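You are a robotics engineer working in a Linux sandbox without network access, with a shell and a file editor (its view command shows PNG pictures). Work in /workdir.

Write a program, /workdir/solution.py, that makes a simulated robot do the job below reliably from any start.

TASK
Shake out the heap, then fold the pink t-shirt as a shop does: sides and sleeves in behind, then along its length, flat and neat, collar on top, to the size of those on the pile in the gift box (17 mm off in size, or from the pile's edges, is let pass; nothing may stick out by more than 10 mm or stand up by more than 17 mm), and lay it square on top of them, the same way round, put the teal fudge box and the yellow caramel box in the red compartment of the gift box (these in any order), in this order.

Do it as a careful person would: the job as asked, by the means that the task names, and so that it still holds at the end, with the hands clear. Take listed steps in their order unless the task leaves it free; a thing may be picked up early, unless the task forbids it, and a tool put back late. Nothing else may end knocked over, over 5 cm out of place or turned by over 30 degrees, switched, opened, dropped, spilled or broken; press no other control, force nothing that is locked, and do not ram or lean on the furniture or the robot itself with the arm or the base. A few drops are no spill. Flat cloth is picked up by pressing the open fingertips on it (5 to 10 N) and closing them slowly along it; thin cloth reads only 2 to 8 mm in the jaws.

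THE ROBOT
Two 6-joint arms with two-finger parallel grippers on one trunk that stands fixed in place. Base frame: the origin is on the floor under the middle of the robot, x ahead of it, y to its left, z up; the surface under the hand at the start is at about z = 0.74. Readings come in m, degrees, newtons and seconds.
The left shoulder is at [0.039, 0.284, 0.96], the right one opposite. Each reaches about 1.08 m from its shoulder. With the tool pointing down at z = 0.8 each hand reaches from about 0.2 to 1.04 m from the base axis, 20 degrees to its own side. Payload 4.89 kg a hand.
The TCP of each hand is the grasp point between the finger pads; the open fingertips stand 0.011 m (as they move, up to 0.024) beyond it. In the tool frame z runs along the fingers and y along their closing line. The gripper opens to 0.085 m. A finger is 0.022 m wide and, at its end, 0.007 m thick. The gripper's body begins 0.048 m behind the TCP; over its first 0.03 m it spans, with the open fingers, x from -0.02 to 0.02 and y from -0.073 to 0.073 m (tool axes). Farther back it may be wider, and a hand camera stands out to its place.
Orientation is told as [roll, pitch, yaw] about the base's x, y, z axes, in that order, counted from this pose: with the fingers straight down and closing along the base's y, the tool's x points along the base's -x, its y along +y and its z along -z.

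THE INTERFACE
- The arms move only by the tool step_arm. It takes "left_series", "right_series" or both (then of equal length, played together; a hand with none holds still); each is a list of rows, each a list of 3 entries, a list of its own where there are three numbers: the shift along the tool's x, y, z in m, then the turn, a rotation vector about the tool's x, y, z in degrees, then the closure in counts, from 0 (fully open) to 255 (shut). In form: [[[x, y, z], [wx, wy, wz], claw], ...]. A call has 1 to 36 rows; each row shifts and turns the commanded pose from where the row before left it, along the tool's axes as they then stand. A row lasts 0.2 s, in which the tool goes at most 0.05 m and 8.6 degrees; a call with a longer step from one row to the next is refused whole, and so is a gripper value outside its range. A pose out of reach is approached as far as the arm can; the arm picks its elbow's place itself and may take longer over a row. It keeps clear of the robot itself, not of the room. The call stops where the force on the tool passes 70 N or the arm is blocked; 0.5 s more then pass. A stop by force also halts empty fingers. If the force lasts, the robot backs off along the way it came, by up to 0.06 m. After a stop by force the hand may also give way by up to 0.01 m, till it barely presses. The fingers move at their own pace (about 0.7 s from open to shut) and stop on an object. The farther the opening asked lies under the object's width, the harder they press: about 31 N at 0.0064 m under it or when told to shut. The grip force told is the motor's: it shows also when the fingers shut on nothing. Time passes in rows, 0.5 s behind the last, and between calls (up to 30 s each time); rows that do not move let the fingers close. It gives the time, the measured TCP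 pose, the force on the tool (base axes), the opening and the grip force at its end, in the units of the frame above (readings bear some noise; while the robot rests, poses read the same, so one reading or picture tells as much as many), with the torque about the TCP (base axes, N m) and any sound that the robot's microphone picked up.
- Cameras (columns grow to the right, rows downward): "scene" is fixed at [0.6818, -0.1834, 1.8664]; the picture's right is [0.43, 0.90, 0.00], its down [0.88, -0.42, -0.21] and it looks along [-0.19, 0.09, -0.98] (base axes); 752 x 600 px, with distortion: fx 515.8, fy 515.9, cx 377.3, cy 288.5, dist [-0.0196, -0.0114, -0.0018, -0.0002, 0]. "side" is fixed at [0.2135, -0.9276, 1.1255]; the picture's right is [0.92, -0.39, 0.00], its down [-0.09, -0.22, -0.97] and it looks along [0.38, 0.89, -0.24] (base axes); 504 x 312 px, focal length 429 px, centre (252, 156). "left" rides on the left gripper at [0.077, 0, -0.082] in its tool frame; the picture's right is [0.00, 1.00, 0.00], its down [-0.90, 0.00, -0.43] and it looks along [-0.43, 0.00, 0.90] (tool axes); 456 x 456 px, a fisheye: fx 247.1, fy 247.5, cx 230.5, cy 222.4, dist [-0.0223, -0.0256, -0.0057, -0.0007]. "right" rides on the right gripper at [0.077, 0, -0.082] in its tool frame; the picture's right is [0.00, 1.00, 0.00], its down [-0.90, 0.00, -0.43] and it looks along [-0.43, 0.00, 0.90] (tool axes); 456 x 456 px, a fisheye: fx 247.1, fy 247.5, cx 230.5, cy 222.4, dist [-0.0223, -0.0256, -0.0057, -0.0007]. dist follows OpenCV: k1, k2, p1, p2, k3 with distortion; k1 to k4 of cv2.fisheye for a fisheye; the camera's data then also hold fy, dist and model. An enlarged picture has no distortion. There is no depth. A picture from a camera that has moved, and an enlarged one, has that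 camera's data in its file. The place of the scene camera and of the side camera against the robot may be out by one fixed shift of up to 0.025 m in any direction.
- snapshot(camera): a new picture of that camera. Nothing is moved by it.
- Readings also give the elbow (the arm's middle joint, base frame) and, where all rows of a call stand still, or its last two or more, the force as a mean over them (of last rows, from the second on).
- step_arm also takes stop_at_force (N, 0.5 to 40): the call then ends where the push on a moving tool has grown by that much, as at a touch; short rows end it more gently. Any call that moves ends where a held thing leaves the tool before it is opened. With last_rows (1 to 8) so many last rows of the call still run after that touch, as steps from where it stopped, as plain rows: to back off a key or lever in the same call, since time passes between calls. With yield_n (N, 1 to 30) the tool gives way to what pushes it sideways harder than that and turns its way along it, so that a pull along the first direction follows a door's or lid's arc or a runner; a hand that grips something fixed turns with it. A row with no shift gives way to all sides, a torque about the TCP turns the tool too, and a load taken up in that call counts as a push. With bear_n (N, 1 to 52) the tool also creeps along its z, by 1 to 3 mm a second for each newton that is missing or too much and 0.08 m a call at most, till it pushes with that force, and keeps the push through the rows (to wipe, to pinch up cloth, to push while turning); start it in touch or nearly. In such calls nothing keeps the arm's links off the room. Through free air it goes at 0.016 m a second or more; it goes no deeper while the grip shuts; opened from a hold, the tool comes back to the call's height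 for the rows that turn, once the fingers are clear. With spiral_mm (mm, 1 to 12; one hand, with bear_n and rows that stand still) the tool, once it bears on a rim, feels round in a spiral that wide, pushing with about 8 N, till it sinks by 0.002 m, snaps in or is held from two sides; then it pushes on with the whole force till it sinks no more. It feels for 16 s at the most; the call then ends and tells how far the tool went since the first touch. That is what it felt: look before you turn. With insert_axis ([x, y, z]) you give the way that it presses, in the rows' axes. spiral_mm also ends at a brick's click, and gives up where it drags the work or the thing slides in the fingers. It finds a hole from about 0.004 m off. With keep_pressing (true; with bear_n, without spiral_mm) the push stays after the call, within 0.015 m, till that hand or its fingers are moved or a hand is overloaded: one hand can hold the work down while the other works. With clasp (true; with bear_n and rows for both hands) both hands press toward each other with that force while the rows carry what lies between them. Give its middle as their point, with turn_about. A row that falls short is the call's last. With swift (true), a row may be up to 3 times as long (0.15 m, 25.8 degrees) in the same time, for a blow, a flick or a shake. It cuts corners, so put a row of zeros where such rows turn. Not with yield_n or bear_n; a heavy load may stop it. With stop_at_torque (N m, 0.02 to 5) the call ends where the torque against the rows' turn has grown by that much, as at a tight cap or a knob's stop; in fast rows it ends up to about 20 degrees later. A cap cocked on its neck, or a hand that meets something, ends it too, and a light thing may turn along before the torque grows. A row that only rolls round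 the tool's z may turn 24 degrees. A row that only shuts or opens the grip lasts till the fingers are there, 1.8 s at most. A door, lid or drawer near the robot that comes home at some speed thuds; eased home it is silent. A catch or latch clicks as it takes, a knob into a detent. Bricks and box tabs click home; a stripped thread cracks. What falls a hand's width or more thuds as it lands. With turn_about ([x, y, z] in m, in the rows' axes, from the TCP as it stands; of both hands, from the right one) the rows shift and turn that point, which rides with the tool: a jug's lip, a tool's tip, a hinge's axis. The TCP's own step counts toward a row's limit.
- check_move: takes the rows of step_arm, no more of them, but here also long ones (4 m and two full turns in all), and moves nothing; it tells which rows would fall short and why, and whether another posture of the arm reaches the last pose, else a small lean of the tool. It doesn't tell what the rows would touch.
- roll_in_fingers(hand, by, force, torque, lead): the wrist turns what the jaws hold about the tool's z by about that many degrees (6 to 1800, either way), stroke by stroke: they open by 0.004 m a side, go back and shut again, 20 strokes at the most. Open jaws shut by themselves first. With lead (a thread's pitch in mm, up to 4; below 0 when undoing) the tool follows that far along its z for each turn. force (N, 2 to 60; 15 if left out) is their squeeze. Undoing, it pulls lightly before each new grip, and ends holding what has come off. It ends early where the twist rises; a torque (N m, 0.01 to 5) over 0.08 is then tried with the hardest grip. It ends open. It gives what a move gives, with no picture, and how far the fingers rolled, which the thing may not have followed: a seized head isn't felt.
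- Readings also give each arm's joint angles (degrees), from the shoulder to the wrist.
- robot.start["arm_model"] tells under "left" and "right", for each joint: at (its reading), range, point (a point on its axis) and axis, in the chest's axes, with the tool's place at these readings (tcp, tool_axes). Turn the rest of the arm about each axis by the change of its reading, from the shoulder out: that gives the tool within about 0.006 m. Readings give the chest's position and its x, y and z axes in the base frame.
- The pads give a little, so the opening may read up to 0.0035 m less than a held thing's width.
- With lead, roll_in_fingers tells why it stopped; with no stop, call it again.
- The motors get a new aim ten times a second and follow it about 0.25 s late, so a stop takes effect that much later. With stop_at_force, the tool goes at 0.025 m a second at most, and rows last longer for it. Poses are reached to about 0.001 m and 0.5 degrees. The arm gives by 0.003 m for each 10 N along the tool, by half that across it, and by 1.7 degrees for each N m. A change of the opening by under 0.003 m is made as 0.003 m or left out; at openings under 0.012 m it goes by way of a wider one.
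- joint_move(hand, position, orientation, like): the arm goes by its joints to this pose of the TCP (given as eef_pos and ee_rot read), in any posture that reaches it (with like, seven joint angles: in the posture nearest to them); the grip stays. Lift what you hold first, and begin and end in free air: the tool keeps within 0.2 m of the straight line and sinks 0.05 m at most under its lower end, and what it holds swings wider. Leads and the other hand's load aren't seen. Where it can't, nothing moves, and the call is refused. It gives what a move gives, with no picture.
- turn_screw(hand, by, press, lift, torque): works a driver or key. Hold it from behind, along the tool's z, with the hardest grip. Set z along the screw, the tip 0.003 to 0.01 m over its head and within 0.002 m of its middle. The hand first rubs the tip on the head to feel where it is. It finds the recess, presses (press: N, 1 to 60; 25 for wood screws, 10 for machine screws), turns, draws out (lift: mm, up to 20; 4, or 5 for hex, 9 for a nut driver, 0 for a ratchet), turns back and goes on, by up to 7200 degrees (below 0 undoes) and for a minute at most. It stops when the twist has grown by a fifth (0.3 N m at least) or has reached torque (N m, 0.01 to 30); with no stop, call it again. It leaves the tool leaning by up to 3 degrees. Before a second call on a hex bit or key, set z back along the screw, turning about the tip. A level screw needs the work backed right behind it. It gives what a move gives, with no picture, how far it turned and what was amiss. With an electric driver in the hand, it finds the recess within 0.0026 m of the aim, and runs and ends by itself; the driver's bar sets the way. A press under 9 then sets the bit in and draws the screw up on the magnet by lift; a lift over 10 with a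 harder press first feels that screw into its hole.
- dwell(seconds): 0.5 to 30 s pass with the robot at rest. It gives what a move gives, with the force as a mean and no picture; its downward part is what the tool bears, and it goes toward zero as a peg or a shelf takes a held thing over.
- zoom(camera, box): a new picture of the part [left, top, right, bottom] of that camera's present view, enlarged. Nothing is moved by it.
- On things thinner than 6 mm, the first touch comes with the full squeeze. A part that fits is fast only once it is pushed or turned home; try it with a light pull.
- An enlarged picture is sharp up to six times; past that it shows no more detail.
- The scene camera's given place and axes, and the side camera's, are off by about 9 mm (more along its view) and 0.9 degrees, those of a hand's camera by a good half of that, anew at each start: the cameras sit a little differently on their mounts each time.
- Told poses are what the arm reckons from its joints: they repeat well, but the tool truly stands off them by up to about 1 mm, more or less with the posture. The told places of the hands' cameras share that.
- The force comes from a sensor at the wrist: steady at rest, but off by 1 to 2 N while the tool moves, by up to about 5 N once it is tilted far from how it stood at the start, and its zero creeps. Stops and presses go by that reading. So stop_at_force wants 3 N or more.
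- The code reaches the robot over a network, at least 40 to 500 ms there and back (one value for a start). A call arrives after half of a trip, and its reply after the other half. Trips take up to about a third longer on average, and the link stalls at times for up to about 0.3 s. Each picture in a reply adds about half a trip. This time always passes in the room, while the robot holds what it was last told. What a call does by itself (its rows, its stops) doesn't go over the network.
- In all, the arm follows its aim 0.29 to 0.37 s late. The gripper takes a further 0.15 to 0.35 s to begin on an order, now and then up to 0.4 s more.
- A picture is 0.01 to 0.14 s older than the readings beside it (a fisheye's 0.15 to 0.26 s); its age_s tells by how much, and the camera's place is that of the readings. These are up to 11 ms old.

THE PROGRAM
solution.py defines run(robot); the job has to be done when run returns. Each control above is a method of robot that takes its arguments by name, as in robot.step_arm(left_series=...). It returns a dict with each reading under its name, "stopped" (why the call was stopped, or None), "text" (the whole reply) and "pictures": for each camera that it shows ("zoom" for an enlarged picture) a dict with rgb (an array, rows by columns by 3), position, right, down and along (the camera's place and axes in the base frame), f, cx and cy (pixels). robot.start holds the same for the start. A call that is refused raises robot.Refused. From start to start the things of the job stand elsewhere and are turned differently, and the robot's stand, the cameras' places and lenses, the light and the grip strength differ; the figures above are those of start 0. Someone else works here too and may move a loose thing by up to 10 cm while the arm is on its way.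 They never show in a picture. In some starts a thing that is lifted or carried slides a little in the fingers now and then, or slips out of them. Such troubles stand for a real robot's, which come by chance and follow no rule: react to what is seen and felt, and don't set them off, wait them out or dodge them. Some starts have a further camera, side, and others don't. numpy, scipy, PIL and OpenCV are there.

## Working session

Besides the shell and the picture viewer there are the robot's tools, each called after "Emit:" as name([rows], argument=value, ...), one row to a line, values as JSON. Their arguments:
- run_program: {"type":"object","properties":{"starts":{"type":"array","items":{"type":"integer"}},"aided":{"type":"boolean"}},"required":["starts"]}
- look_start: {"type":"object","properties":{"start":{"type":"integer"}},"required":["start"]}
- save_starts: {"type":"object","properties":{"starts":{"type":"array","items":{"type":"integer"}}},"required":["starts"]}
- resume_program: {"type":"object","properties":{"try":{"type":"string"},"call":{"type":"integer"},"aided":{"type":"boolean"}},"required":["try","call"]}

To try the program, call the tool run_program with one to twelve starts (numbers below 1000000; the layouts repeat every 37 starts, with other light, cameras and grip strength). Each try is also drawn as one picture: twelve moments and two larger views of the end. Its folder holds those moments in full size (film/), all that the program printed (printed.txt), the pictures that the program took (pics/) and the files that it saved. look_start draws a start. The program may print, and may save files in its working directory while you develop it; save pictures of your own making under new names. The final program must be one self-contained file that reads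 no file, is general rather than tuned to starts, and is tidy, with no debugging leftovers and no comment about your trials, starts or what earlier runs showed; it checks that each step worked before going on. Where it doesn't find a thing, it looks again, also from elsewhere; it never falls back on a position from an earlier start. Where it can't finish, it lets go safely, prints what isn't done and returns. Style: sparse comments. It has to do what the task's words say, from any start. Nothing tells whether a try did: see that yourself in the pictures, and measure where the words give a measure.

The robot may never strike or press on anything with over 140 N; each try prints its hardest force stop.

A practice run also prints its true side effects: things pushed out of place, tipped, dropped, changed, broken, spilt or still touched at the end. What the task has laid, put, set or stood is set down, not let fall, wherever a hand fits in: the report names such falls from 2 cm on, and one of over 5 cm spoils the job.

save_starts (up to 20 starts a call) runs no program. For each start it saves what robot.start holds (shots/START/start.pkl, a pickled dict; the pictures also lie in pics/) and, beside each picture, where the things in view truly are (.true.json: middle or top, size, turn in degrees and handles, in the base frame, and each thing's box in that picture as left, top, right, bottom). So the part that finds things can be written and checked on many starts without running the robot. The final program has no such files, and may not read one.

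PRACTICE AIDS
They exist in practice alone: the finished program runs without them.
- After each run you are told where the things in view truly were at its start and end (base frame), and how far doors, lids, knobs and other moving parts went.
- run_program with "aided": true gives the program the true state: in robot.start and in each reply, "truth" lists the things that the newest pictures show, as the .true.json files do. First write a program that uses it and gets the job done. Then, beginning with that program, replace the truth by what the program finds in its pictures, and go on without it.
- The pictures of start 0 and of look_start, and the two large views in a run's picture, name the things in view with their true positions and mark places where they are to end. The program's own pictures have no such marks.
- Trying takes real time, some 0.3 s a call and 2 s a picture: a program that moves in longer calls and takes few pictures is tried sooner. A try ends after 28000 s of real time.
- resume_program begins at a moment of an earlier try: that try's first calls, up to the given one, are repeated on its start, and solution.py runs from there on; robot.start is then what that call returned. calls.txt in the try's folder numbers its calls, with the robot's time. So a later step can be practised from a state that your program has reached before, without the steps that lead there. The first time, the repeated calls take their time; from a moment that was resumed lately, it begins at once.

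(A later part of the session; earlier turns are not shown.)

View /workdir/dev/v.jpg

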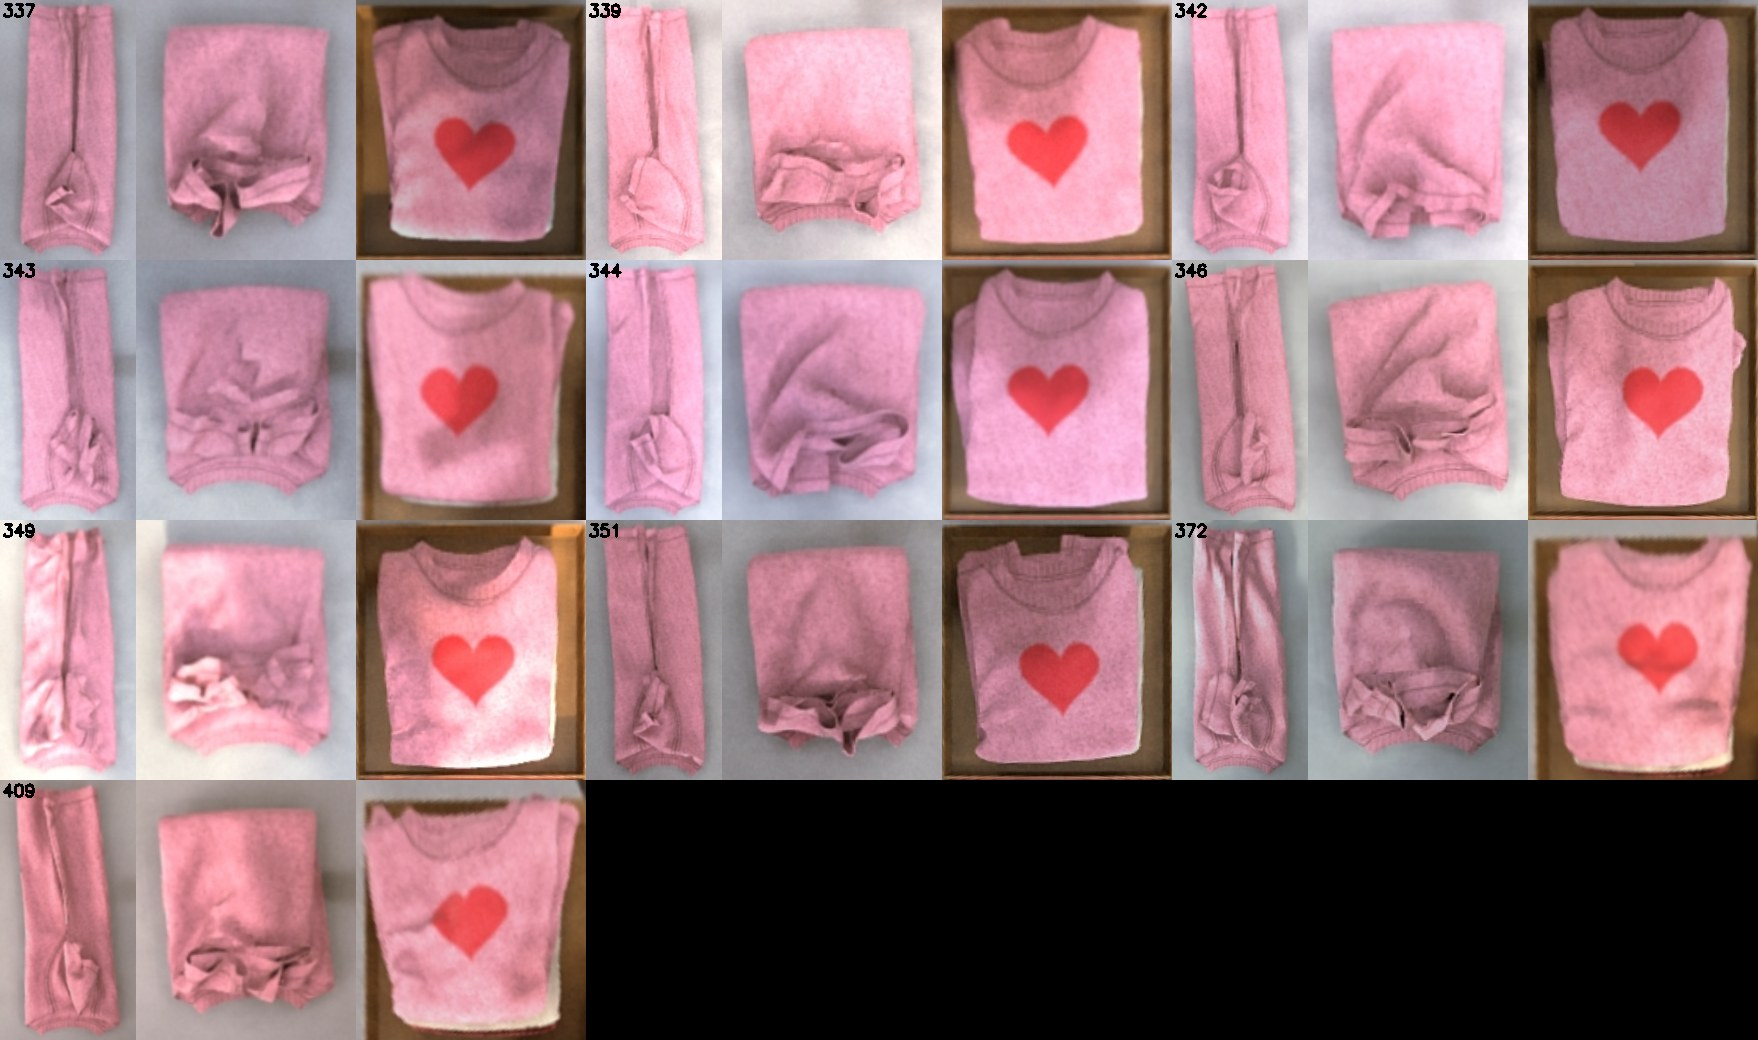

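```bash
cd /workdir && wc -l src/*.py && cat src/50_shirt.py
```

```text
  311 src/10_motion.py
  165 src/20_vision.py
  207 src/30_finding.py
  154 src/40_site.py
  472 src/50_shirt.py
  103 src/60_sweets.py
   17 src/70_run.py
 1429 total


class Folder:
    """Shakes the shirt out, folds it face down on the bench, and lays it on the pile."""

    TRIES = 20
    CUFF_SCORE = -5.0
    FOLD_OPENING = 0.03
    HALF_SPAN = 0.064
    HEM_EXTRA, HEM_PINCH = -0.04, 0.054

    def __init__(self, site):
        self.site, self.arms, self.eyes, self.bench = site, site.arms, site.eyes, site.bench
        self.middle = site.heap
        self.next_cuff, self.has_cuff = None, False
        self.tries_left, self.misses = self.TRIES, 0

    @property
    def fussy(self):
        return self.tries_left > self.TRIES // 2

    def work(self):
        steps = (self.take_up, self.shake_out, self.smooth, self.fold_left, self.fold_right,
                 self.fold_length, self.lay_on_pile, self.flatten, self.check_pile)
        while True:
            try:
                for step in steps:
                    self.repeat_if_missed(step)
                return
            except Setback as setback:
                self.put_down()
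                self.tries_left -= 1
                if not self.tries_left:
                    raise
                print(f"Shaking the shirt out again: {setback}.")

    def repeat_if_missed(self, step):
        for misses in range(3):
            self.misses = misses
            try:
                return step()
            except Missed as missed:
                why = str(missed)
        raise Setback(why)

    def holding(self, hands):
        return all(self.arms.claw[h] == SHUT and self.arms.opening(h) > 0.0008 for h in hands)

    def pinch(self, grips, opening=0.04, force=7.0, z=TABLE + 0.003, high=0.08):
        """Presses the open fingertips on the cloth and shuts them; a grip is a place, a yaw and a lean."""
        arms = self.arms

        def above(height):
            return {h: arms.tips_at(h, place, z + height, yaw, lean, opening).after(Pose(claw=claw_for(opening)))
                    for h, (place, yaw, lean) in grips.items()}

        arms.travel(above(high))
        arms.go(in_step([above(0.03), above(0.008), above(0.0)]))
        if any(norm(arms.tips(h)[:2] - grips[h][0]) > 0.012 or arms.tips(h)[2] > z + 0.04 for h in grips):
            self.let_go(grips)
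            raise Missed("a hand didn't get to the cloth")
        arms.work_claws(grips, [claw_for(opening)] * 3 * self.misses + [SHUT], bear_n=force)
        if not self.holding(grips):
            self.let_go(grips)
            raise Missed("the fingers closed on nothing")

    def carry(self, stages, **options):
        done = self.arms.go(in_step(stages), **options)
        if not self.holding(stages[0]):
            raise Setback("the shirt slipped")
        if not done and "stop_at_force" not in options:
            raise Setback("an arm was stopped")

    def let_go(self, hands, opening=0.04, wipe=(0.0, 0.0)):
        """Opens the fingers and draws them off; with wipe, they first brush the pinched edge down that way."""
        arms, ways = self.arms, {}
        arms.work_claws(hands, [claw_for(opening)])
        for h in hands:
            here = arms.pose(h)
            ends = [here.p + share * np.append(wipe, 0.0) for share in (1, 0.75, 0.5, 0.25)]
            p = next((end for end in ends if norm(arms.reaching(h, end, here.lean)) < 45), here.p)
            back = p - 0.03 * arms.axes(h)[:, 2]
            ways[h] = [Pose(p), Pose(back), Pose(back + 0.045 * UP)]
        arms.go(ways)

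    def put_down(self):
        """Lays whatever the hands still hold out on the bench."""
        arms, at = self.arms, self.site.at
        hands = [h for h in HANDS if arms.claw[h] == SHUT]
        held = [h for h in hands if self.holding([h])]
        if any(arms.position(h)[2] > TABLE + 0.08 or not self.site.on_bench(arms.position(h)) for h in held):
            lifted = {h: Pose(np.append(arms.position(h)[:2], TABLE + 0.5)) for h in held}
            if len(held) == 2:
                half = norm(arms.position("left") - arms.position("right")) / 2
                arms.go(in_step([lifted] + [{h: Pose(at(u, side * half, height)) for h, side in zip(HANDS, (1, -1))}
                                            for u, height in ((0.35, 0.45), (0.1, 0.04))]))
            else:
                (hand, other), side = (HANDS, 1) if held == ["left"] else (HANDS[::-1], -1)
                arms.travel({other: arms.parked(other).after(Pose(claw=0))})
                top = at(0.22, -0.1 * side, 0.58)
                arms.go({hand: [lifted[hand], Pose(top, None, (0, 0))]})
                arms.go({hand: [Pose(top - 0.1 * UP), Pose(top)] * 3 + [Pose()]}, step=0.101)
                arms.go({hand: Pose(at(0.22, 0.2 * side, 0.04))})
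                hands = held
            self.middle = self.bench.at(0.22)
        if hands:
            self.let_go(hands)

    def left_aside(self):
        v = max(0.42, self.bench.of(self.middle)[1] + 0.35)
        return {"left": Pose(self.site.at(0.15, v, 0.3), self.bench.yaw, (0, 0), 0)}

    def see(self, z=TABLE + 0.005, height=0.5):
        """A picture of the shirt from straight above, and its outline."""
        for _ in range(3):
            view = self.eyes.look("right", self.middle - 0.045 * self.bench.along, height, self.bench.yaw, self.left_aside())
            outline = find_cloth(view, self.middle, 0.45, z=z)
            if outline is None:
                outline = self.eyes.search(lambda seen: find_cloth(seen, *Site.WHOLE_TABLE), "the shirt")
            expected, self.middle = self.middle, (outline.min(0) + outline.max(0)) / 2
            if norm(self.middle - expected) < 0.1:
                break
        return view, outline

    def take_up(self):
        """Takes a cuff in the right hand; failing that, a corner."""
        site, arms, z = self.site, self.arms, TABLE + 0.002
        views, site.heap_views = site.heap_views, []
        sightings = [(view, find_cloth(view, self.middle, 0.3, z=z)) for view in views]
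        sightings = [s for s in sightings if s[1] is not None] or [self.see(z, 0.42)]
        score, cuff, side = max((find_cuff(*s, z) for s in sightings), key=lambda found: found[0])
        outline, way = sightings[-1][1], self.next_cuff
        self.has_cuff = way is not None
        for _ in range(3):
            if way is not None or score < self.CUFF_SCORE or not self.within_reach(cuff.origin):
                break
            view = self.eyes.look("right", cuff.at(-0.06), 0.34, cuff.yaw, {"left": arms.parked("left")})
            outline, expected = find_cloth(view, cuff.at(-0.08), 0.35, z=z), cuff
            if outline is None:
                raise Missed("the shirt has gone")
            score, cuff, side = find_cuff(view, outline, z)
            if score >= self.CUFF_SCORE - 2 and norm(expected.origin - cuff.origin) < 0.015:
                self.has_cuff, yaw = True, arms.yaw_for("right", cuff.origin, cuff.yaw)
                return self.pinch({"right": (cuff.at(-0.024, 0.023 * side), yaw, (0, 0))}, high=0.14)
        arms.travel({"left": arms.parked("left")})
        middle, clear = outline.mean(0), np.array([p for p in outline[::3] if self.within_reach(p)])
        if site.on_board(middle) and len(clear) < 30:
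            self.take_from_box(middle)
            raise Missed("it lay in the gift box")
        if len(clear) < 10 or not self.misses and way is None and score >= self.CUFF_SCORE and site.on_bench(middle):
            self.draw_nearer(middle)
            raise Missed("its cuff was out of reach")
        if way is None:
            way = heading(self.bench.yaw + (125 if self.tries_left % 2 else 55))
        self.pinch_tip("right", farthest(clear, way), outline, 0)

    def within_reach(self, place):
        return self.site.on_bench(place) and norm(place - self.arms.base["right"][:2]) < 0.98

    def draw_nearer(self, middle):
        """Slides the heap toward the bench."""
        arms, base = self.arms, self.arms.base["right"][:2]
        place = base + unit(middle - base) * min(norm(middle - base), 1.02)
        shift = 0.16 * unit(self.bench.at(0.1) - place)
        self.pinch({"right": (place, bearing(place - base), (0, 0))}, z=TABLE + 0.025, high=0.12)
        self.carry([{"right": Pose(arms.position("right") + np.append(shift, 0.005))}], step=0.03)
        self.let_go(["right"])
        self.middle = middle + shift

    def take_from_box(self, middle):
        """Moves the shirt from the pile back to the bench, by its collar if the arm gets to that."""
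        pile, base = self.site.pile, self.arms.base["left"][:2]
        u, v = np.clip(pile.of(middle), -0.07, 0.07)
        places = [pile.at(np.clip(u + du, -0.09, 0.085), v) for du in (0.085, 0.04, 0.0, -0.07)][self.misses:]
        place = next((p for p in places if norm(p - base) < 1.0), places[-1])
        self.pinch({"left": (place, bearing(place - base), (0, 0))}, z=PILE_TOP + 0.004, high=0.12)
        self.put_down()

    def pinch_tip(self, hand, tip, outline, turn):
        outward = tip - outline[np.linalg.norm(outline - tip, axis=1) < 0.06].mean(0)
        yaw = self.arms.yaw_for(hand, tip, bearing(outward) + turn)
        self.pinch({hand: (tip - (0.008 + 0.01 * self.misses) * unit(outward), yaw, (0, 0))}, high=0.14)

    def shake_out(self):
        """Gets the shirt to hang by both cuffs and lays it down. A cuff in the right hand is kept from round to round."""
        self.next_cuff, both = None, False
        for turn in (-90, 90, -90, 0):
            if not both:
                self.shake_by_one_hand(turn)
                self.repeat_if_missed(self.take_far_end)
            left_at = self.shake_by_both_hands()
            if open_hem(self.see_laid()[1], self.bench):
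                return self.let_go(["right"])
            both = self.repeat_if_missed(lambda: self.take_second_cuff(*self.see_laid(), 3.5 * self.has_cuff, left_at))
            if not (both or self.has_cuff):
                break
        raise Setback("it doesn't hang by both cuffs")

    def shake_by_one_hand(self, turn):
        """Shakes the shirt and lays it across the bench, which leaves the other sleeve at its far end."""
        at, u = self.site.at, 0.25
        top = at(u, 0.03, 0.62)
        way = [Pose(self.arms.position("right") + rise * UP) for rise in (0.025, 0.2)] + [Pose(top, self.bench.yaw + turn, (0, 0))]
        way += [Pose(top - 0.1 * UP), Pose(top)] * 3 + [Pose(), Pose()]
        self.carry([{"right": pose} for pose in way], step=0.101, turn=14.0)
        self.middle = self.bench.at(u - 0.03)
        self.carry([{"right": Pose(at(*place))} for place in
                    ((u, 0.16, 0.6), (u - 0.01, 0.13, 0.48), (u - 0.06, -0.25, 0.08), (u - 0.06, -0.31, 0.05))])

    def see_laid(self):
        """The left hand's picture and outline of the shirt, while the right still holds it."""
        place = self.middle + 0.14 * self.bench.left - 0.04 * self.bench.along
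        view = self.eyes.look("left", place, 0.4, self.bench.yaw)
        outline = find_cloth(view, self.middle, 0.4, z=TABLE + 0.01)
        if outline is None:
            raise Setback("the shirt isn't where it was laid")
        return view, outline

    def take_second_cuff(self, view, outline, leeway=0.0, tried=np.inf):
        """Takes a cuff far from the right hand in the left, if one shows elsewhere than at a place already tried."""
        arms, held = self.arms, self.arms.position("right")[:2]
        score, cuff, _ = find_cuff(view, outline, TABLE + 0.01, lambda p: norm(p - held) > 0.38 and norm(p - tried) > 0.1)
        if score < self.CUFF_SCORE - leeway:
            return False
        top = np.sign(cuff.left @ (cuff.origin - held))
        self.pinch({"left": (cuff.at(-0.008, 0.012 * top), arms.yaw_for("left", cuff.origin, cuff.yaw + 180), (0, 0))})
        return True

    def take_far_end(self):
        view, outline = self.see_laid()
        away = np.linalg.norm(outline - self.arms.position("right")[:2], axis=1)
        if away.max() < 0.4:
            raise Setback("it doesn't open out")
        if not self.take_second_cuff(view, outline):
            self.pinch_tip("left", outline[np.argmax(away)], outline, 180)

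    def spread(self, u, height, half):
        v = min(half, 0.235)
        return {"left": Pose(self.site.at(u, v, height), self.bench.yaw - 90, (0, 0)),
                "right": Pose(self.site.at(u, v - 2 * half, height), None, (0, 0))}

    def shake_by_both_hands(self):
        """Shakes the stretched shirt and lays it down, hem away from the robot; gives where the left hand let go."""
        arms, u, end = self.arms, 0.22, 0.07
        half = min(0.205, norm(arms.position("left") - arms.position("right")) / 2)
        self.carry([{h: Pose(arms.position(h) + 0.15 * UP) for h in HANDS}, self.spread(u, 0.47, half)], step=0.06)
        self.carry([self.spread(u, 0.47, 0.275)], stop_at_force=3)
        half = norm(arms.position("left") - arms.position("right")) / 2 - 0.006
        self.carry([self.spread(u, height, half) for height in (0.39, 0.49, 0.39, 0.49, 0.49)], step=0.11)
        self.carry([self.spread(end + du, height, half) for du, height in ((0.4, 0.42), (0.38, 0.36), (0.06, 0.06), (0.0, 0.03))])
        self.middle = self.bench.at(end + 0.17)
        self.let_go(["left"])
        return arms.position("left")[:2]

    def smooth(self):
        """Lifts the shirt by its hem and draws it out to its full length, which unrolls the shoulders and sleeves."""
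        hem = open_hem(self.see()[1], self.bench)
        if hem is None:
            raise Setback("its hem doesn't lie open")
        half = hem.width / 2 - 0.018
        self.pinch({h: (hem.at(-0.015, side * half), hem.yaw - 90, (0, 0)) for h, side in zip(HANDS, (1, -1))})

        def holding(frame, u, height):
            return {h: self.arms.tips_at(h, frame.at(u, side * (half + 0.001)), TABLE + height, frame.yaw - 90)
                    for h, side in zip(HANDS, (1, -1))}

        end = self.site.hem_line
        way = ((0.17, 0.2), (0.11, 0.39), (-0.1, 0.43), (-0.1, 0.43), (-0.07, 0.37), (0.31, 0.035), (end - 0.015, 0.03), (end, 0.008))
        self.middle = self.bench.at(end - 0.2)
        self.carry([holding(hem, -0.02, 0.04)] + [holding(self.bench, *place) for place in way])
        self.let_go(HANDS, wipe=0.03 * self.bench.along)

    def see_body(self, width, z=TABLE + 0.005):
        """Checks that the shirt lies face down, at full length and about that wide."""
        view, outline = self.see(z)
        face_up = print_area(view, outline, TABLE) > 0.0025
        self.next_cuff = None if width < 0.2 else self.bench.left if face_up else -self.bench.left
        if face_up:
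            raise Setback("it lies face up")
        body = body_of(outline, self.bench)
        if body is None or abs(body.length - SHIRT_LENGTH) > 0.025 or abs(body.width - width) > 0.025:
            raise Setback("it doesn't lie flat")
        return body, outline

    def fold_left(self):
        self.eyes.true_height("right", self.middle, TABLE + 0.004, 0.3, self.bench.yaw, self.left_aside())
        body, outline = self.see_body(0.32)
        if self.fussy and lopsided(outline, body) > 0.02:
            raise Setback("a shoulder is rolled up")
        self.fold_side(body, outline, 1)

    def fold_right(self):
        self.fold_side(*self.see_body(0.15 + self.site.pile.width / 2), -1)

    def fold_side(self, body, outline, side):
        """Lays a side and its sleeve over the back, a little past the pile's width, since the ends spread when they hang."""
        out = side * body.left
        hem_hand, cuff_hand = HANDS[::side]
        u, v = body.of(outline).T

        def arc(place, extra, steep, land):
            width, level = self.site.pile.width + extra, np.clip(body.of(place)[0], -0.3, -0.05)
            line = width / 2 if side > 0 else width - v[np.abs(u - level) < 0.02].max()
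            reach, t = (place - body.origin) @ out - line, np.linspace(0, 1, 9)[:, None]
            radius = reach - self.FOLD_OPENING / 2 * np.minimum(1, 3 * t)
            return np.c_[place + (radius * np.cos(np.pi * t) - reach) * out,
                         TABLE + steep * radius * np.sin(np.pi * t) + 0.004 + (land - 0.004) * t]

        corner, cuff = farthest(outline, body.along + out), farthest(outline, out)
        insets = sorted(product((0.022, 0.04, 0.06, 0.08), (0.02, 0.04, 0.06)), key=sum)
        self.fold_over(({hem_hand: arc(corner - 0.011 * out - from_hem * body.along, self.HEM_EXTRA, 1.0, 0.008),
                         cuff_hand: arc(cuff - from_cuff * out, -0.005, 0.8, 0.01 if side > 0 else 0.02)},
                        body.yaw, (0, 15, -15, 30, -30, 45, -45)) for from_hem, from_cuff in insets)
        self.let_go(HANDS, 0.035, -0.025 * out)
        self.middle = self.middle - 0.07 * out

    def fold_length(self):
        """Lays the hem's half over the collar's, with both hands turned alike so that they gather as much cloth."""
        outline = self.see_body(self.site.pile.width - 0.025, TABLE + 0.008)[1]
        strip = squared(outline, self.bench)
        if self.fussy and sticking_out(outline, strip) > 0.014:
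            raise Setback("something sticks out of the folded sides")
        crease, t = self.site.pile.length + 0.007 - strip.length / 2, np.linspace(0, 1, 9)[:, None]

        def arc(inset, v):
            radius = strip.length / 2 - inset - crease - 0.015 * np.minimum(1, 2 * t)
            return np.c_[strip.at(crease + radius * np.cos(np.pi * t), v), TABLE + 0.004 + 0.02 * t + 0.8 * radius * np.sin(np.pi * t)]

        self.fold_over(({"left": arc(inset, self.HEM_PINCH), "right": arc(inset, -self.HEM_PINCH)}, strip.yaw, (turn,))
                       for inset in (0.022, 0.04, 0.06, 0.08) for turn in (-35, -45, -55))
        self.let_go(HANDS, 0.035)
        self.middle = strip.at(crease - 0.11)

    def fold_over(self, plans):
        """Pinches the cloth and leads it along the arcs of the first plan that the arms can follow."""
        for arcs, yaw, turns in plans:
            grips = self.fold_grips(arcs, yaw, turns)
            if grips:
                self.pinch({h: (arcs[h][0, :2], *grips[h]) for h in HANDS}, self.FOLD_OPENING)
                stages = [{h: self.arms.tips_at(h, arc[k], arc[k, 2], *grips[h]) for h, arc in arcs.items()} for k in range(1, 9)]
                return self.carry(stages, step=0.04)
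        raise Setback("the arms can't both get at it")

    def fold_grips(self, arcs, yaw, turns):
        """For two hands' arcs, the least turned and leaned grips with which the arms reach and keep apart."""
        arms, choices = self.arms, {}
        for h, arc in arcs.items():
            choices[h] = []
            for turn in turns:
                for way in (yaw + turn, yaw + turn + 180):
                    way = arms.yaw_for(h, arc[0], way)
                    for tilt in (0, 12, -12, 24, -24, 33, -33, 40, -40):
                        lean = tilt * heading(way)
                        places = [fingertips_at(p, p[2], way, lean) for p in (arc[0], arc[0] + 0.08 * UP, arc[4], arc[8] + 0.08 * UP)]
                        off = abs(way - arms.arm_bearing(h, arc[0]))
                        if off < 150 and all(arms.fits(h, p, lean) for p in places):
                            bodies = [arms.body(h, p, orientation(way, lean)) for p in places]
                            choices[h].append((turn ** 2 + tilt ** 2 + off, way, lean, bodies))
        pairs = sorted(((a, b) for a in choices["left"] for b in choices["right"]), key=lambda ab: ab[0][0] + ab[1][0])
        for margin in (0.045, 0.025):
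            for pair in pairs:
                if all(apart(a, b) > margin for a, b in zip(pair[0][3], pair[1][3])):
                    return {h: choice[1:3] for h, choice in zip(HANDS, pair)}
        return None

    def astride(self, hand, frame, roll, u, z, pitches=range(0, 55, 5)):
        """A hand to its side of a frame's middle line, closing along it, at the first pitch that reaches; or None."""
        side = 1 if hand == "left" else -1
        level = frame.yaw - 90 * side
        for pitch in pitches:
            axes = Rotation.from_rotvec(np.append(-pitch * frame.left, 0), degrees=True).apply(orientation(level, roll * frame.left).T).T
            yaw, lean = yaw_and_lean(axes)
            pose = Pose(fingertips_at(frame.at(u, side * self.HALF_SPAN), z, yaw, lean), level + wrap(yaw - level), lean)
            if self.arms.fits(hand, pose.p, lean):
                return pose
        return None

    def pair(self, frame, rolls, u, height, pitch=0):
        """Both hands side by side at a height above the pile, their fingertips either side of a frame's middle line."""
        z = PILE_TOP + height
        return {h: self.astride(h, frame, roll, u, z, range(pitch, 66, 5))
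                or self.arms.tips_at(h, frame.at(u, side * self.HALF_SPAN), z, frame.yaw - 90 * side, roll * frame.left)
                for h, side, roll in zip(HANDS, (1, -1), rolls)}

    def rolls_for(self, u, most):
        """The least sideways leans with which both hands get that far over the pile; or None."""
        rolls = [first_found(roll if self.astride(h, self.site.pile, roll, u, PILE_TOP + 0.24) else None
                             for roll in range(least, most + 1, 5)) for h, least in zip(HANDS, (-15, 15))]
        return None if None in rolls else rolls

    def check_bundle(self, outline, frame, allowed):
        """Checks that the shirt is folded to the pile's size."""
        pile, bundle = self.site.pile, squared(outline, frame)
        if sticking_out(outline, bundle) > allowed:
            raise Setback("it isn't folded neatly")
        if max(abs(bundle.length + 0.003 - pile.length), abs(bundle.width + 0.003 - pile.width)) > allowed + 0.002:
            raise Setback("it isn't folded to size")
        return bundle

    def lay_on_pile(self):
        self.site.measure_pile()
        self.move_bundle(self.check_bundle(self.see(TABLE + 0.018, 0.42)[1], self.bench, 0.035))

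    def move_bundle(self, bundle):
        """Lifts the folded shirt by its fold, hangs its collar over the pile's far edge and draws it back onto the pile.

        The edge wipes the hem flat. The hands keep their sideways lean throughout, since a change shears the hanging
        shirt. Where they can't get beyond the pile, they swing the collar out there.
        """
        pile = self.site.pile
        hanging, end = pile.length - 0.03, 0.038 - pile.length / 2
        choices = [(u, 30) for u in np.arange(0.185, 0.13, -0.01)] + [(u, 45) for u in np.arange(0.025, end, -0.01)]
        far, rolls = next(((u, rolls) for u, most in choices if (rolls := self.rolls_for(u, most))), (end, (15, 45)))

        def holding(frame, way):
            return [self.pair(frame, rolls, *place) for place in way]

        grip, low = Frame(bundle.at(bundle.length / 2 - 0.015), bundle.yaw), TABLE - PILE_TOP
        self.pinch({h: (grip.at(0, side * self.HALF_SPAN), grip.yaw - 90 * side, roll * grip.left)
                    for h, side, roll in zip(HANDS, (1, -1), rolls)}, 0.05, 10.0, TABLE + 0.006)
        self.middle = bundle.origin
        self.carry(holding(grip, ((-0.03, low + 0.07), (-0.15, low + 0.21), (-0.17, hanging + 0.04))))
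        self.middle = pile.origin
        if far > pile.length / 2:
            self.carry(holding(pile, [(far, hanging + 0.04)] + [(far, hanging + 0.02)] * 3), step=0.035)
            way = ((far - 0.01, hanging - 0.04), (0.07, hanging - 0.06), (end + 0.025, 0.05), (end, 0.015))
        else:
            self.carry(holding(pile, [(far, hanging + 0.035)] + [(far, hanging + 0.035, 60)] * 3), step=0.035)
            swing = ((-0.09, 0.035, 42), (-0.18, 0.035, 26), (-0.09, 0.035, 42), (0.0, 0.025, 60)) * 2
            drop = ((0.005, -0.03, 60), (-0.015, -0.12, 55), (-0.05, -0.165, 48))
            self.carry(holding(pile, [(far + du, hanging + dz, pitch) for du, dz, pitch in swing + drop]), step=0.145, turn=25.0)
            way = ((end + 0.01, 0.028), (end, 0.015))
        self.carry(holding(pile, way), step=0.03)
        self.let_go(HANDS, 0.045)

    def flatten(self):
        """Pats the shirt till nothing stands up from it."""
        limit = PILE_TOP + FOLDED_HEIGHT + 0.019
        for shift in (0.0, 0.015, 0.007):
            self.pat(shift)
            top = top_of_cloth(self.site.view_pile_side(limit), self.site.pile)
            if top is None or top < limit:
                return
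        if self.fussy:
            raise Setback("something stands up from it")

    def pat(self, shift):
        """Pats the shirt flat with the left hand's open fingertips, from the fold to the shoulders."""
        arms, pile, way = self.arms, self.site.pile, []
        lean = norm(arms.reaching("left", np.append(pile.at(0.072), PILE_TOP + 0.05)))
        outward = bearing(pile.origin - arms.base["left"][:2])
        yaw = pile.yaw if lean < 8 else outward if lean < 33 else outward + 174
        for row, (u, depth) in enumerate(zip(np.linspace(-0.093, 0.068, 6) + shift, (0.007, 0.008, 0.009, 0.011, 0.011, 0.01))):
            for v in (0.023, -0.023)[::1 if row % 2 else -1]:
                high, low = (arms.tips_at("left", pile.at(u, v), PILE_TOP + z, yaw, (0, 0), 0.085) for z in (0.05, depth))
                if norm(high.lean) < 58:
                    way += [high, high, low, low, high]
        if way:
            arms.travel({"left": way[0].after(Pose(claw=0)), "right": arms.parked("right")})
            arms.go({"left": way})

    def check_pile(self):
        """Checks the shirt against the pile's edges."""
        z, view = PILE_TOP + 0.016, self.site.follow_box()
        pile, outline = self.site.pile, find_cloth(view, self.site.pile.origin, 0.3, z=z)
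        if outline is None or print_area(view, outline, z) < 0.0015:
            raise Setback("it doesn't lie print up on the pile")
        bundle = self.check_bundle(outline, pile, 0.012)
        u, v = pile.of(outline).T
        off = np.array([u.max(), -u.min(), v.max(), -v.min()]) - np.repeat([pile.length, pile.width], 2) / 2
        if off.max() > 0.013 or off.min() < -0.014 or abs(bundle.yaw - pile.yaw) > 5:
            raise Setback("it doesn't lie square on the pile")
```

```bash
cd /workdir && cat src/70_run.py && cat dev/end.py && cat dev/var.py && cat build.sh
```

```text
def run(robot):
    arms = Arms(robot)
    undone = ["folding the shirt and laying it on the pile", "packing the teal fudge box", "packing the yellow caramel box"]
    try:
        site = Site(arms)
        site.measure_pile()
        Folder(site).work()
        undone.pop(0)
        packer = Packer(site)
        for colour in ("teal", "yellow"):
            packer.pack(colour)
            undone.pop(0)
    except (Setback, robot.Refused) as setback:
        print(f"Stopped, as {setback}. Not done: {', '.join(undone)}.")
    arms.travel({h: arms.parked(h).after(Pose(claw=0)) for h in HANDS})
def report(tag):
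    T=G.robot.th('pink'); P=G.robot.th('white'); F=Frame(P['centre'],P['yaw']+90)
    LOG('RESULT',tag,'top',T['top_z'],'corners',(1000*F.of(T['corners'])).round().astype(int).tolist(),'z',[round(1000*c[2])-794 for c in T['corners']],'hem',(1000*F.of(T['own_corners'][:2])).round().astype(int).tolist(),'neck',(1000*F.of(T['neck'])).round())
def _edges(s,o,frame,*a):
    if frame is not G.site.pile: return
    u,v=frame.of(o).T
    LOG('EDGES',(1000*(np.array([u.max(),-u.min(),v.max(),-v.min()])-np.repeat([frame.length,frame.width],2)/2)).round())
    if G.robot.T: report('')
wrapm(Folder,'check_bundle',before=_edges)
wrapm(Folder,'flatten',before=lambda s: G.robot.T and report('laid'))
class Late(Exception): pass
def _late(s):
    if time.time()-G.robot.t0>G.V.get('wall',1e9): raise Late
wrapm(Folder,'take_up',before=_late)
def _redo(s,r):
    if G.V.get('redo'): G.V['redo']-=1; raise Setback('FORCED')
wrapm(Folder,'check_pile',after=_redo)
def main(robot):
    idx=which(robot.start['pictures']['scene']); G.V=V={**VAR.get('all',{}),**VAR.get(idx,{})}; LOG('VAR',idx,V)
    for k,x in V.items(): setattr(Folder,k,x)
    if not V.get('sweets'): Packer.pack=lambda *a: None
    _run(robot)
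B=dict(HEM_EXTRA=-0.06,HEM_PINCH=0.042); VAR={'all':dict(wall=700,sweets=0,redo=0),10:B,15:B,6:B,9:B,13:B,18:B}
#!/bin/bash
cd /workdir
if [ -n "$1" ]; then cat src/*.py dev/dbg.py dev/known.py dev/spy.py "$@" > solution.py; else cat src/*.py > solution.py; fi
```

```bash
cd /workdir && cat src/10_motion.py
```

```text
from itertools import product

import cv2
import numpy as np
from scipy import ndimage, optimize
from scipy.spatial import cKDTree
from scipy.spatial.transform import Rotation

HANDS = ("left", "right")
UP = np.array([0.0, 0.0, 1.0])
TOOL_DOWN = np.diag([-1.0, 1.0, -1.0])
SHUT = 255
STRETCHED = 0.806

TABLE = 0.74
BOARD_TOP, BOX_FLOOR, PILE_TOP = TABLE + 0.008, TABLE + 0.012, TABLE + 0.052
CLEAR = TABLE + 0.17
SWEET_LENGTH, SWEET_WIDTH, SWEET_HEIGHT = 0.075, 0.036, 0.024
SHIRT_LENGTH, FOLDED_HEIGHT = 0.43, 0.021


class Setback(Exception):
    """A step didn't work."""


class Missed(Setback):
    """A grasp took nothing, so the step can simply be tried again."""


def unit(v):
    v = np.asarray(v, float)
    return v / (np.linalg.norm(v) + 1e-12)


def norm(v):
    return float(np.linalg.norm(v))


def rms(v):
    return float(np.sqrt(np.mean(np.square(v))))


def bearing(v):
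    return float(np.degrees(np.arctan2(v[1], v[0])))


def heading(deg):
    return np.array([np.cos(np.radians(deg)), np.sin(np.radians(deg))])


def perp(v):
    return np.array([-v[1], v[0]])


def wrap(deg, period=360.0):
    return (deg + period / 2) % period - period / 2


def first_found(results):
    return next((result for result in results if result is not None), None)


def in_step(stages):
    return {h: [stage[h] for stage in stages] for h in stages[0]}


def claw_for(opening):
    return int(np.clip(round(SHUT * (1 - opening / 0.0852)), 0, SHUT))


def tip_length(opening):
    return 0.0239 - 2.5 * max(opening - 0.012, 0.0) ** 2


def orientation(yaw, lean):
    """Tool axes for a yaw and a lean: the way, and by how many degrees, the fingers point off the vertical."""
    tilt = Rotation.from_rotvec([lean[1], -lean[0], 0.0], degrees=True)
    return (tilt * Rotation.from_euler("z", yaw, degrees=True)).as_matrix() @ TOOL_DOWN


def yaw_and_lean(axes):
    lean = unit(axes[:2, 2]) * np.degrees(np.arccos(np.clip(-axes[2, 2], -1, 1)))
    return bearing((orientation(0, lean) @ TOOL_DOWN).T @ -axes[:, 0]), lean


def fingertips_at(place, z, yaw, lean, opening=0.004):
    """Where the TCP is when the fingertips stand over a place with their lowest corner at height z."""
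    axes = orientation(yaw, lean)
    corner = max(np.abs(axes[2]) @ (0.011, opening / 2 + 0.005, 0.0), np.abs(axes[2]) @ (0.02, 0.05 + opening / 4, -0.05))
    return np.append(place[:2], z + corner) - tip_length(opening) * axes[:, 2]


def apart(a, b):
    """The least room between two sets of balls."""
    return float((np.linalg.norm(a[:, None, :3] - b[None, :, :3], axis=-1) - a[:, None, 3] - b[None, :, 3]).min())


class Pose:
    """A waypoint; what is None stays as it is."""

    def __init__(self, p=None, yaw=None, lean=None, claw=None):
        self.p = None if p is None else np.array(p, float)
        self.lean = None if lean is None else np.array(lean, float)
        self.yaw, self.claw = yaw, claw

    def after(self, other):
        pairs = zip((self.p, self.yaw, self.lean, self.claw), (other.p, other.yaw, other.lean, other.claw))
        return Pose(*(old if new is None else new for new, old in pairs))


class Arms:
    def __init__(self, robot):
        self.robot = robot
        self.now = robot.start
        self.claw = {h: SHUT if self.now[h + "_grasp_force"] > 5 else claw_for(self.opening(h)) for h in HANDS}
        self.base = {"left": np.array([0.06, 0.42, 0.96]), "right": np.array([0.06, -0.42, 0.96])}

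    def position(self, hand):
        return np.array(self.now[hand + "_eef_pos"])

    def axes(self, hand):
        return Rotation.from_euler("xyz", self.now[hand + "_ee_rot"], degrees=True).as_matrix() @ TOOL_DOWN

    def force(self, hand):
        return np.array(self.now[hand + "_ft_force"])

    def opening(self, hand):
        return self.now[hand + "_opening"]

    def arm_bearing(self, hand, p):
        d = p[:2] - self.base[hand][:2]
        offset = np.degrees(np.arcsin(min(1.0, 0.134 / max(norm(d), 1e-6))))
        return bearing(d) + (offset if hand == "left" else -offset)

    def pose(self, hand):
        p, axes = self.position(hand), self.axes(hand)
        yaw, lean = yaw_and_lean(axes)
        middle = self.arm_bearing(hand, p - 0.242 * axes[:, 2])
        return Pose(p, middle + wrap(yaw - middle), lean, self.claw[hand])

    def wrist(self, hand, p, along):
        """The wrist's three joints, from the tool back to the forearm's end, and the step from the arm's plane inward."""
        last = p - 0.242 * along
        across = np.append(perp(heading(self.arm_bearing(hand, last))), 0.0)
        inward = across * (-0.134 if hand == "left" else 0.134)
        middle = last - 0.1 * unit(np.cross(along, across))
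        return last, middle, middle - inward, inward

    def span(self, hand, p, lean):
        """Distance from shoulder to wrist that a pose asks of the arm."""
        return norm(self.wrist(hand, p, orientation(0, lean)[:, 2])[2] - self.base[hand])

    def body(self, hand, p, axes):
        """Balls (x, y, z, radius) that cover an arm."""
        last, middle, first, inward = self.wrist(hand, p, axes[:, 2])
        base = self.base[hand]
        span = min(norm(first - base), 0.816)
        way = unit(first - base)
        foot = (0.425 ** 2 - 0.392 ** 2 + span ** 2) / (2 * span)
        elbow = base + foot * way + np.sqrt(max(0.425 ** 2 - foot ** 2, 0.0)) * unit(UP - way[2] * way)
        x, y, z = axes.T
        links = [(base + inward, elbow + inward, 0.06), (elbow + 1.1 * inward, elbow, 0.068), (elbow, first, 0.048),
                 (first, middle, 0.05), (middle, last + 0.2 * (last - middle), 0.048),
                 (last - 0.02 * z, p - 0.085 * z, 0.045), (p - 0.06 * z - 0.055 * y, p - 0.06 * z + 0.055 * y, 0.024),
                 (p - 0.09 * z, p - 0.09 * z + 0.077 * x, 0.026), (p - 0.02 * y, p + 0.02 * y, 0.02)]
        steps = np.linspace(0, 1, 9)[:, None]
        return np.vstack([np.c_[a + steps * (b - a), np.full(len(steps), r)] for a, b, r in links])

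    def gap(self, tools):
        """The least room between the two arms, for a place and axes of each tool."""
        return apart(*(self.body(h, *tools[h]) for h in HANDS))

    def cramped(self, hand, p, lean):
        """Whether the wrist would come too near the arm's own foot."""
        wrist = p - 0.242 * orientation(0, lean)[:, 2]
        return norm(wrist[:2] - self.base[hand][:2]) < np.interp(p[2], [0.8, 0.9, 1.1], [0.29, 0.24, 0.21])

    def fits(self, hand, p, lean):
        return self.span(hand, p, lean) <= STRETCHED and not self.cramped(hand, p, lean)

    def reaching(self, hand, p, lean=(0.0, 0.0)):
        """The lean nearest to the given one with which the arm reaches p."""
        lean = np.array(lean, float)
        if self.fits(hand, p, lean):
            return lean
        outward = unit(p[:2] - self.base[hand][:2])
        most = (-45.0 if self.cramped(hand, p, lean) else 68.0) * outward
        low, high = 0.0, 1.0
        for _ in range(9):
            mid = (low + high) / 2
            low, high = (low, mid) if self.fits(hand, p, lean + mid * (most - lean)) else (mid, high)
        return lean + high * (most - lean)

    def tips_at(self, hand, place, z, yaw, lean=(0.0, 0.0), opening=0.004):
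        """The pose that brings the fingertips to height z over a place, leaning more where the reach asks for it."""
        for _ in range(2):
            lean = self.reaching(hand, fingertips_at(place, z, yaw, lean, opening), lean)
        return Pose(fingertips_at(place, z, yaw, lean, opening), yaw, lean)

    def tips(self, hand):
        return self.position(hand) + tip_length(self.opening(hand)) * self.axes(hand)[:, 2]

    def yaw_for(self, hand, place, yaw, period=360.0):
        """The equivalent yaw nearest to the middle of the wrist's range."""
        middle = self.arm_bearing(hand, np.asarray(place))
        return middle + wrap(yaw - middle, period)

    def path(self, ways, step, turn):
        """Yields the tools' places and axes, and the claws, from row to row."""
        at = {h: self.pose(h) for h in ways}
        for i in range(max(len(w) for w in ways.values())):
            goal = {h: w[i].after(at[h]) if i < len(w) else at[h] for h, w in ways.items()}
            ends = {h: [self.reaching(h, q.p, q.lean) for q in (at[h], goal[h])] for h in ways}
            count = max(max(norm(goal[h].p - at[h].p) / step,
                            np.hypot(goal[h].yaw - at[h].yaw, norm(ends[h][1] - ends[h][0])) / turn) for h in ways)
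            count = max(1, int(np.ceil(count - 1e-6)))
            for k in range(1, count + 1):
                t, tools = k / count, {}
                for h in ways:
                    p = at[h].p + t * (goal[h].p - at[h].p)
                    lean = self.reaching(h, p, ends[h][0] + t * (ends[h][1] - ends[h][0]))
                    tools[h] = (p, orientation(at[h].yaw + t * (goal[h].yaw - at[h].yaw), lean))
                yield tools, {h: goal[h].claw for h in ways}
            at = goal

    def crowding(self, ways):
        """How much the arms lack of a safe gap between them, summed along the ways."""
        still = {h: (self.position(h), self.axes(h)) for h in HANDS}
        return sum(max(0.035 - self.gap({**still, **tools}), 0.0) ** 2 for tools, _ in self.path(ways, 0.04, 12.0))

    def rows(self, ways, step, turn):
        state = {h: (self.position(h) - self.give(h), self.axes(h)) for h in ways}
        series = {h: [] for h in ways}
        for tools, claws in self.path(ways, step, turn):
            self.append_rows(series, state, tools, claws, max(step, 0.048), max(turn, 8.2))
        return series

    @staticmethod
    def append_rows(series, state, targets, claws, longest, widest):
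        turns = {h: Rotation.from_matrix(state[h][1].T @ axes) for h, (_, axes) in targets.items()}
        parts = max(max(norm(p - state[h][0]) / longest, np.degrees(turns[h].magnitude()) / widest)
                    for h, (p, _) in targets.items())
        parts = max(1, int(np.ceil(parts - 0.03)))
        for h, (p, _) in targets.items():
            shift, turn = (p - state[h][0]) / parts, turns[h].as_rotvec(degrees=True) / parts
            for _ in range(parts):
                here, axes = state[h]
                series[h].append([(axes.T @ shift).tolist(), turn.tolist(), int(claws[h])])
                state[h] = (here + shift, axes @ Rotation.from_rotvec(turn, degrees=True).as_matrix())

    def give(self, hand):
        """How far a push from below holds the tool off its commanded place."""
        push = self.force(hand)[2]
        return UP * 0.0003 * push if push > 3 and self.axes(hand)[2, 2] < -0.8 else np.zeros(3)

    def play(self, series, **options):
        """Runs rows; False where a stop or the reach cut them short."""
        for first in range(0, len(next(iter(series.values()))), 36):
            part = {h: rows[first:first + 36] for h, rows in series.items()}
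            self.now = self.robot.step_arm(**{h + "_series": rows for h, rows in part.items()}, **options)
            self.claw.update({h: rows[-1][2] for h, rows in part.items()})
            if self.now["stopped"] or "out of reach" in self.now["text"]:
                return False
        return True

    def go(self, ways, step=0.048, turn=8.0, **options):
        """Leads the hands through their waypoints, in step with each other; an empty hand in the way is parked first."""
        ways = {h: w if isinstance(w, list) else [w] for h, w in ways.items()}
        for idle in set(HANDS) - set(ways):
            if self.claw[idle] != SHUT and self.crowding(ways) > 1e-4:
                self.play(self.rows(self.routes({idle: self.parked(idle)})[0], 0.11, 20.0), swift=True)
        if step > 0.048 or turn > 8.2:
            options["swift"] = True
        return self.play(self.rows(ways, step, turn), **options)

    def work_claws(self, hands, claws, **options):
        return self.play({h: [[[0, 0, 0], [0, 0, 0], c] for c in claws] for h in hands}, **options)

    def routes(self, goals):
        """Ways to the goals above all that stands on the table: both hands at once, or one waiting for the other."""
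        ways = {}
        for h, goal in goals.items():
            here = self.pose(h)
            goal = goal.after(here)
            floor = CLEAR if norm(goal.p[:2] - here.p[:2]) > 0.08 else 0.0
            over = np.append(goal.p[:2], max(goal.p[2], floor))
            ways[h] = [Pose(np.append(here.p[:2], max(here.p[2], floor))), Pose(over, goal.yaw, goal.lean, goal.claw), goal]
        routes = [ways]
        if len(ways) == 2:
            for first, second in (HANDS, HANDS[::-1]):
                (rise, over, goal), aside = ways[second], self.parked(second)
                for wait in (Pose(), Pose((aside.p + over.p) / 2, over.yaw, over.lean), aside):
                    routes.append({first: [*ways[first][:2], Pose(), ways[first][2]], second: [rise, wait, over, goal]})
                routes.append({first: [ways[first][0], Pose(), *ways[first][1:], Pose()], second: [rise, aside, Pose(), over, goal]})
        return routes

    def travel(self, goals, settle=0):
        """Takes empty hands to their goals, clear of each other."""
        for attempt in range(3):
            routes = self.routes(goals)
            route = next((route for route in routes[attempt:] if self.crowding(route) < 1e-4), None)
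            route = route or sorted(routes, key=self.crowding)[attempt % len(routes)]
            if self.go({h: way + [Pose()] * settle for h, way in route.items()}, step=0.11, turn=20.0):
                return True
            if "other arm" not in self.now["text"]:
                break
        return False

    def parked(self, hand):
        side = 1 if hand == "left" else -1
        return Pose([0.45, side * 0.5, 1.08], side * 20.0, (0, 0))
```

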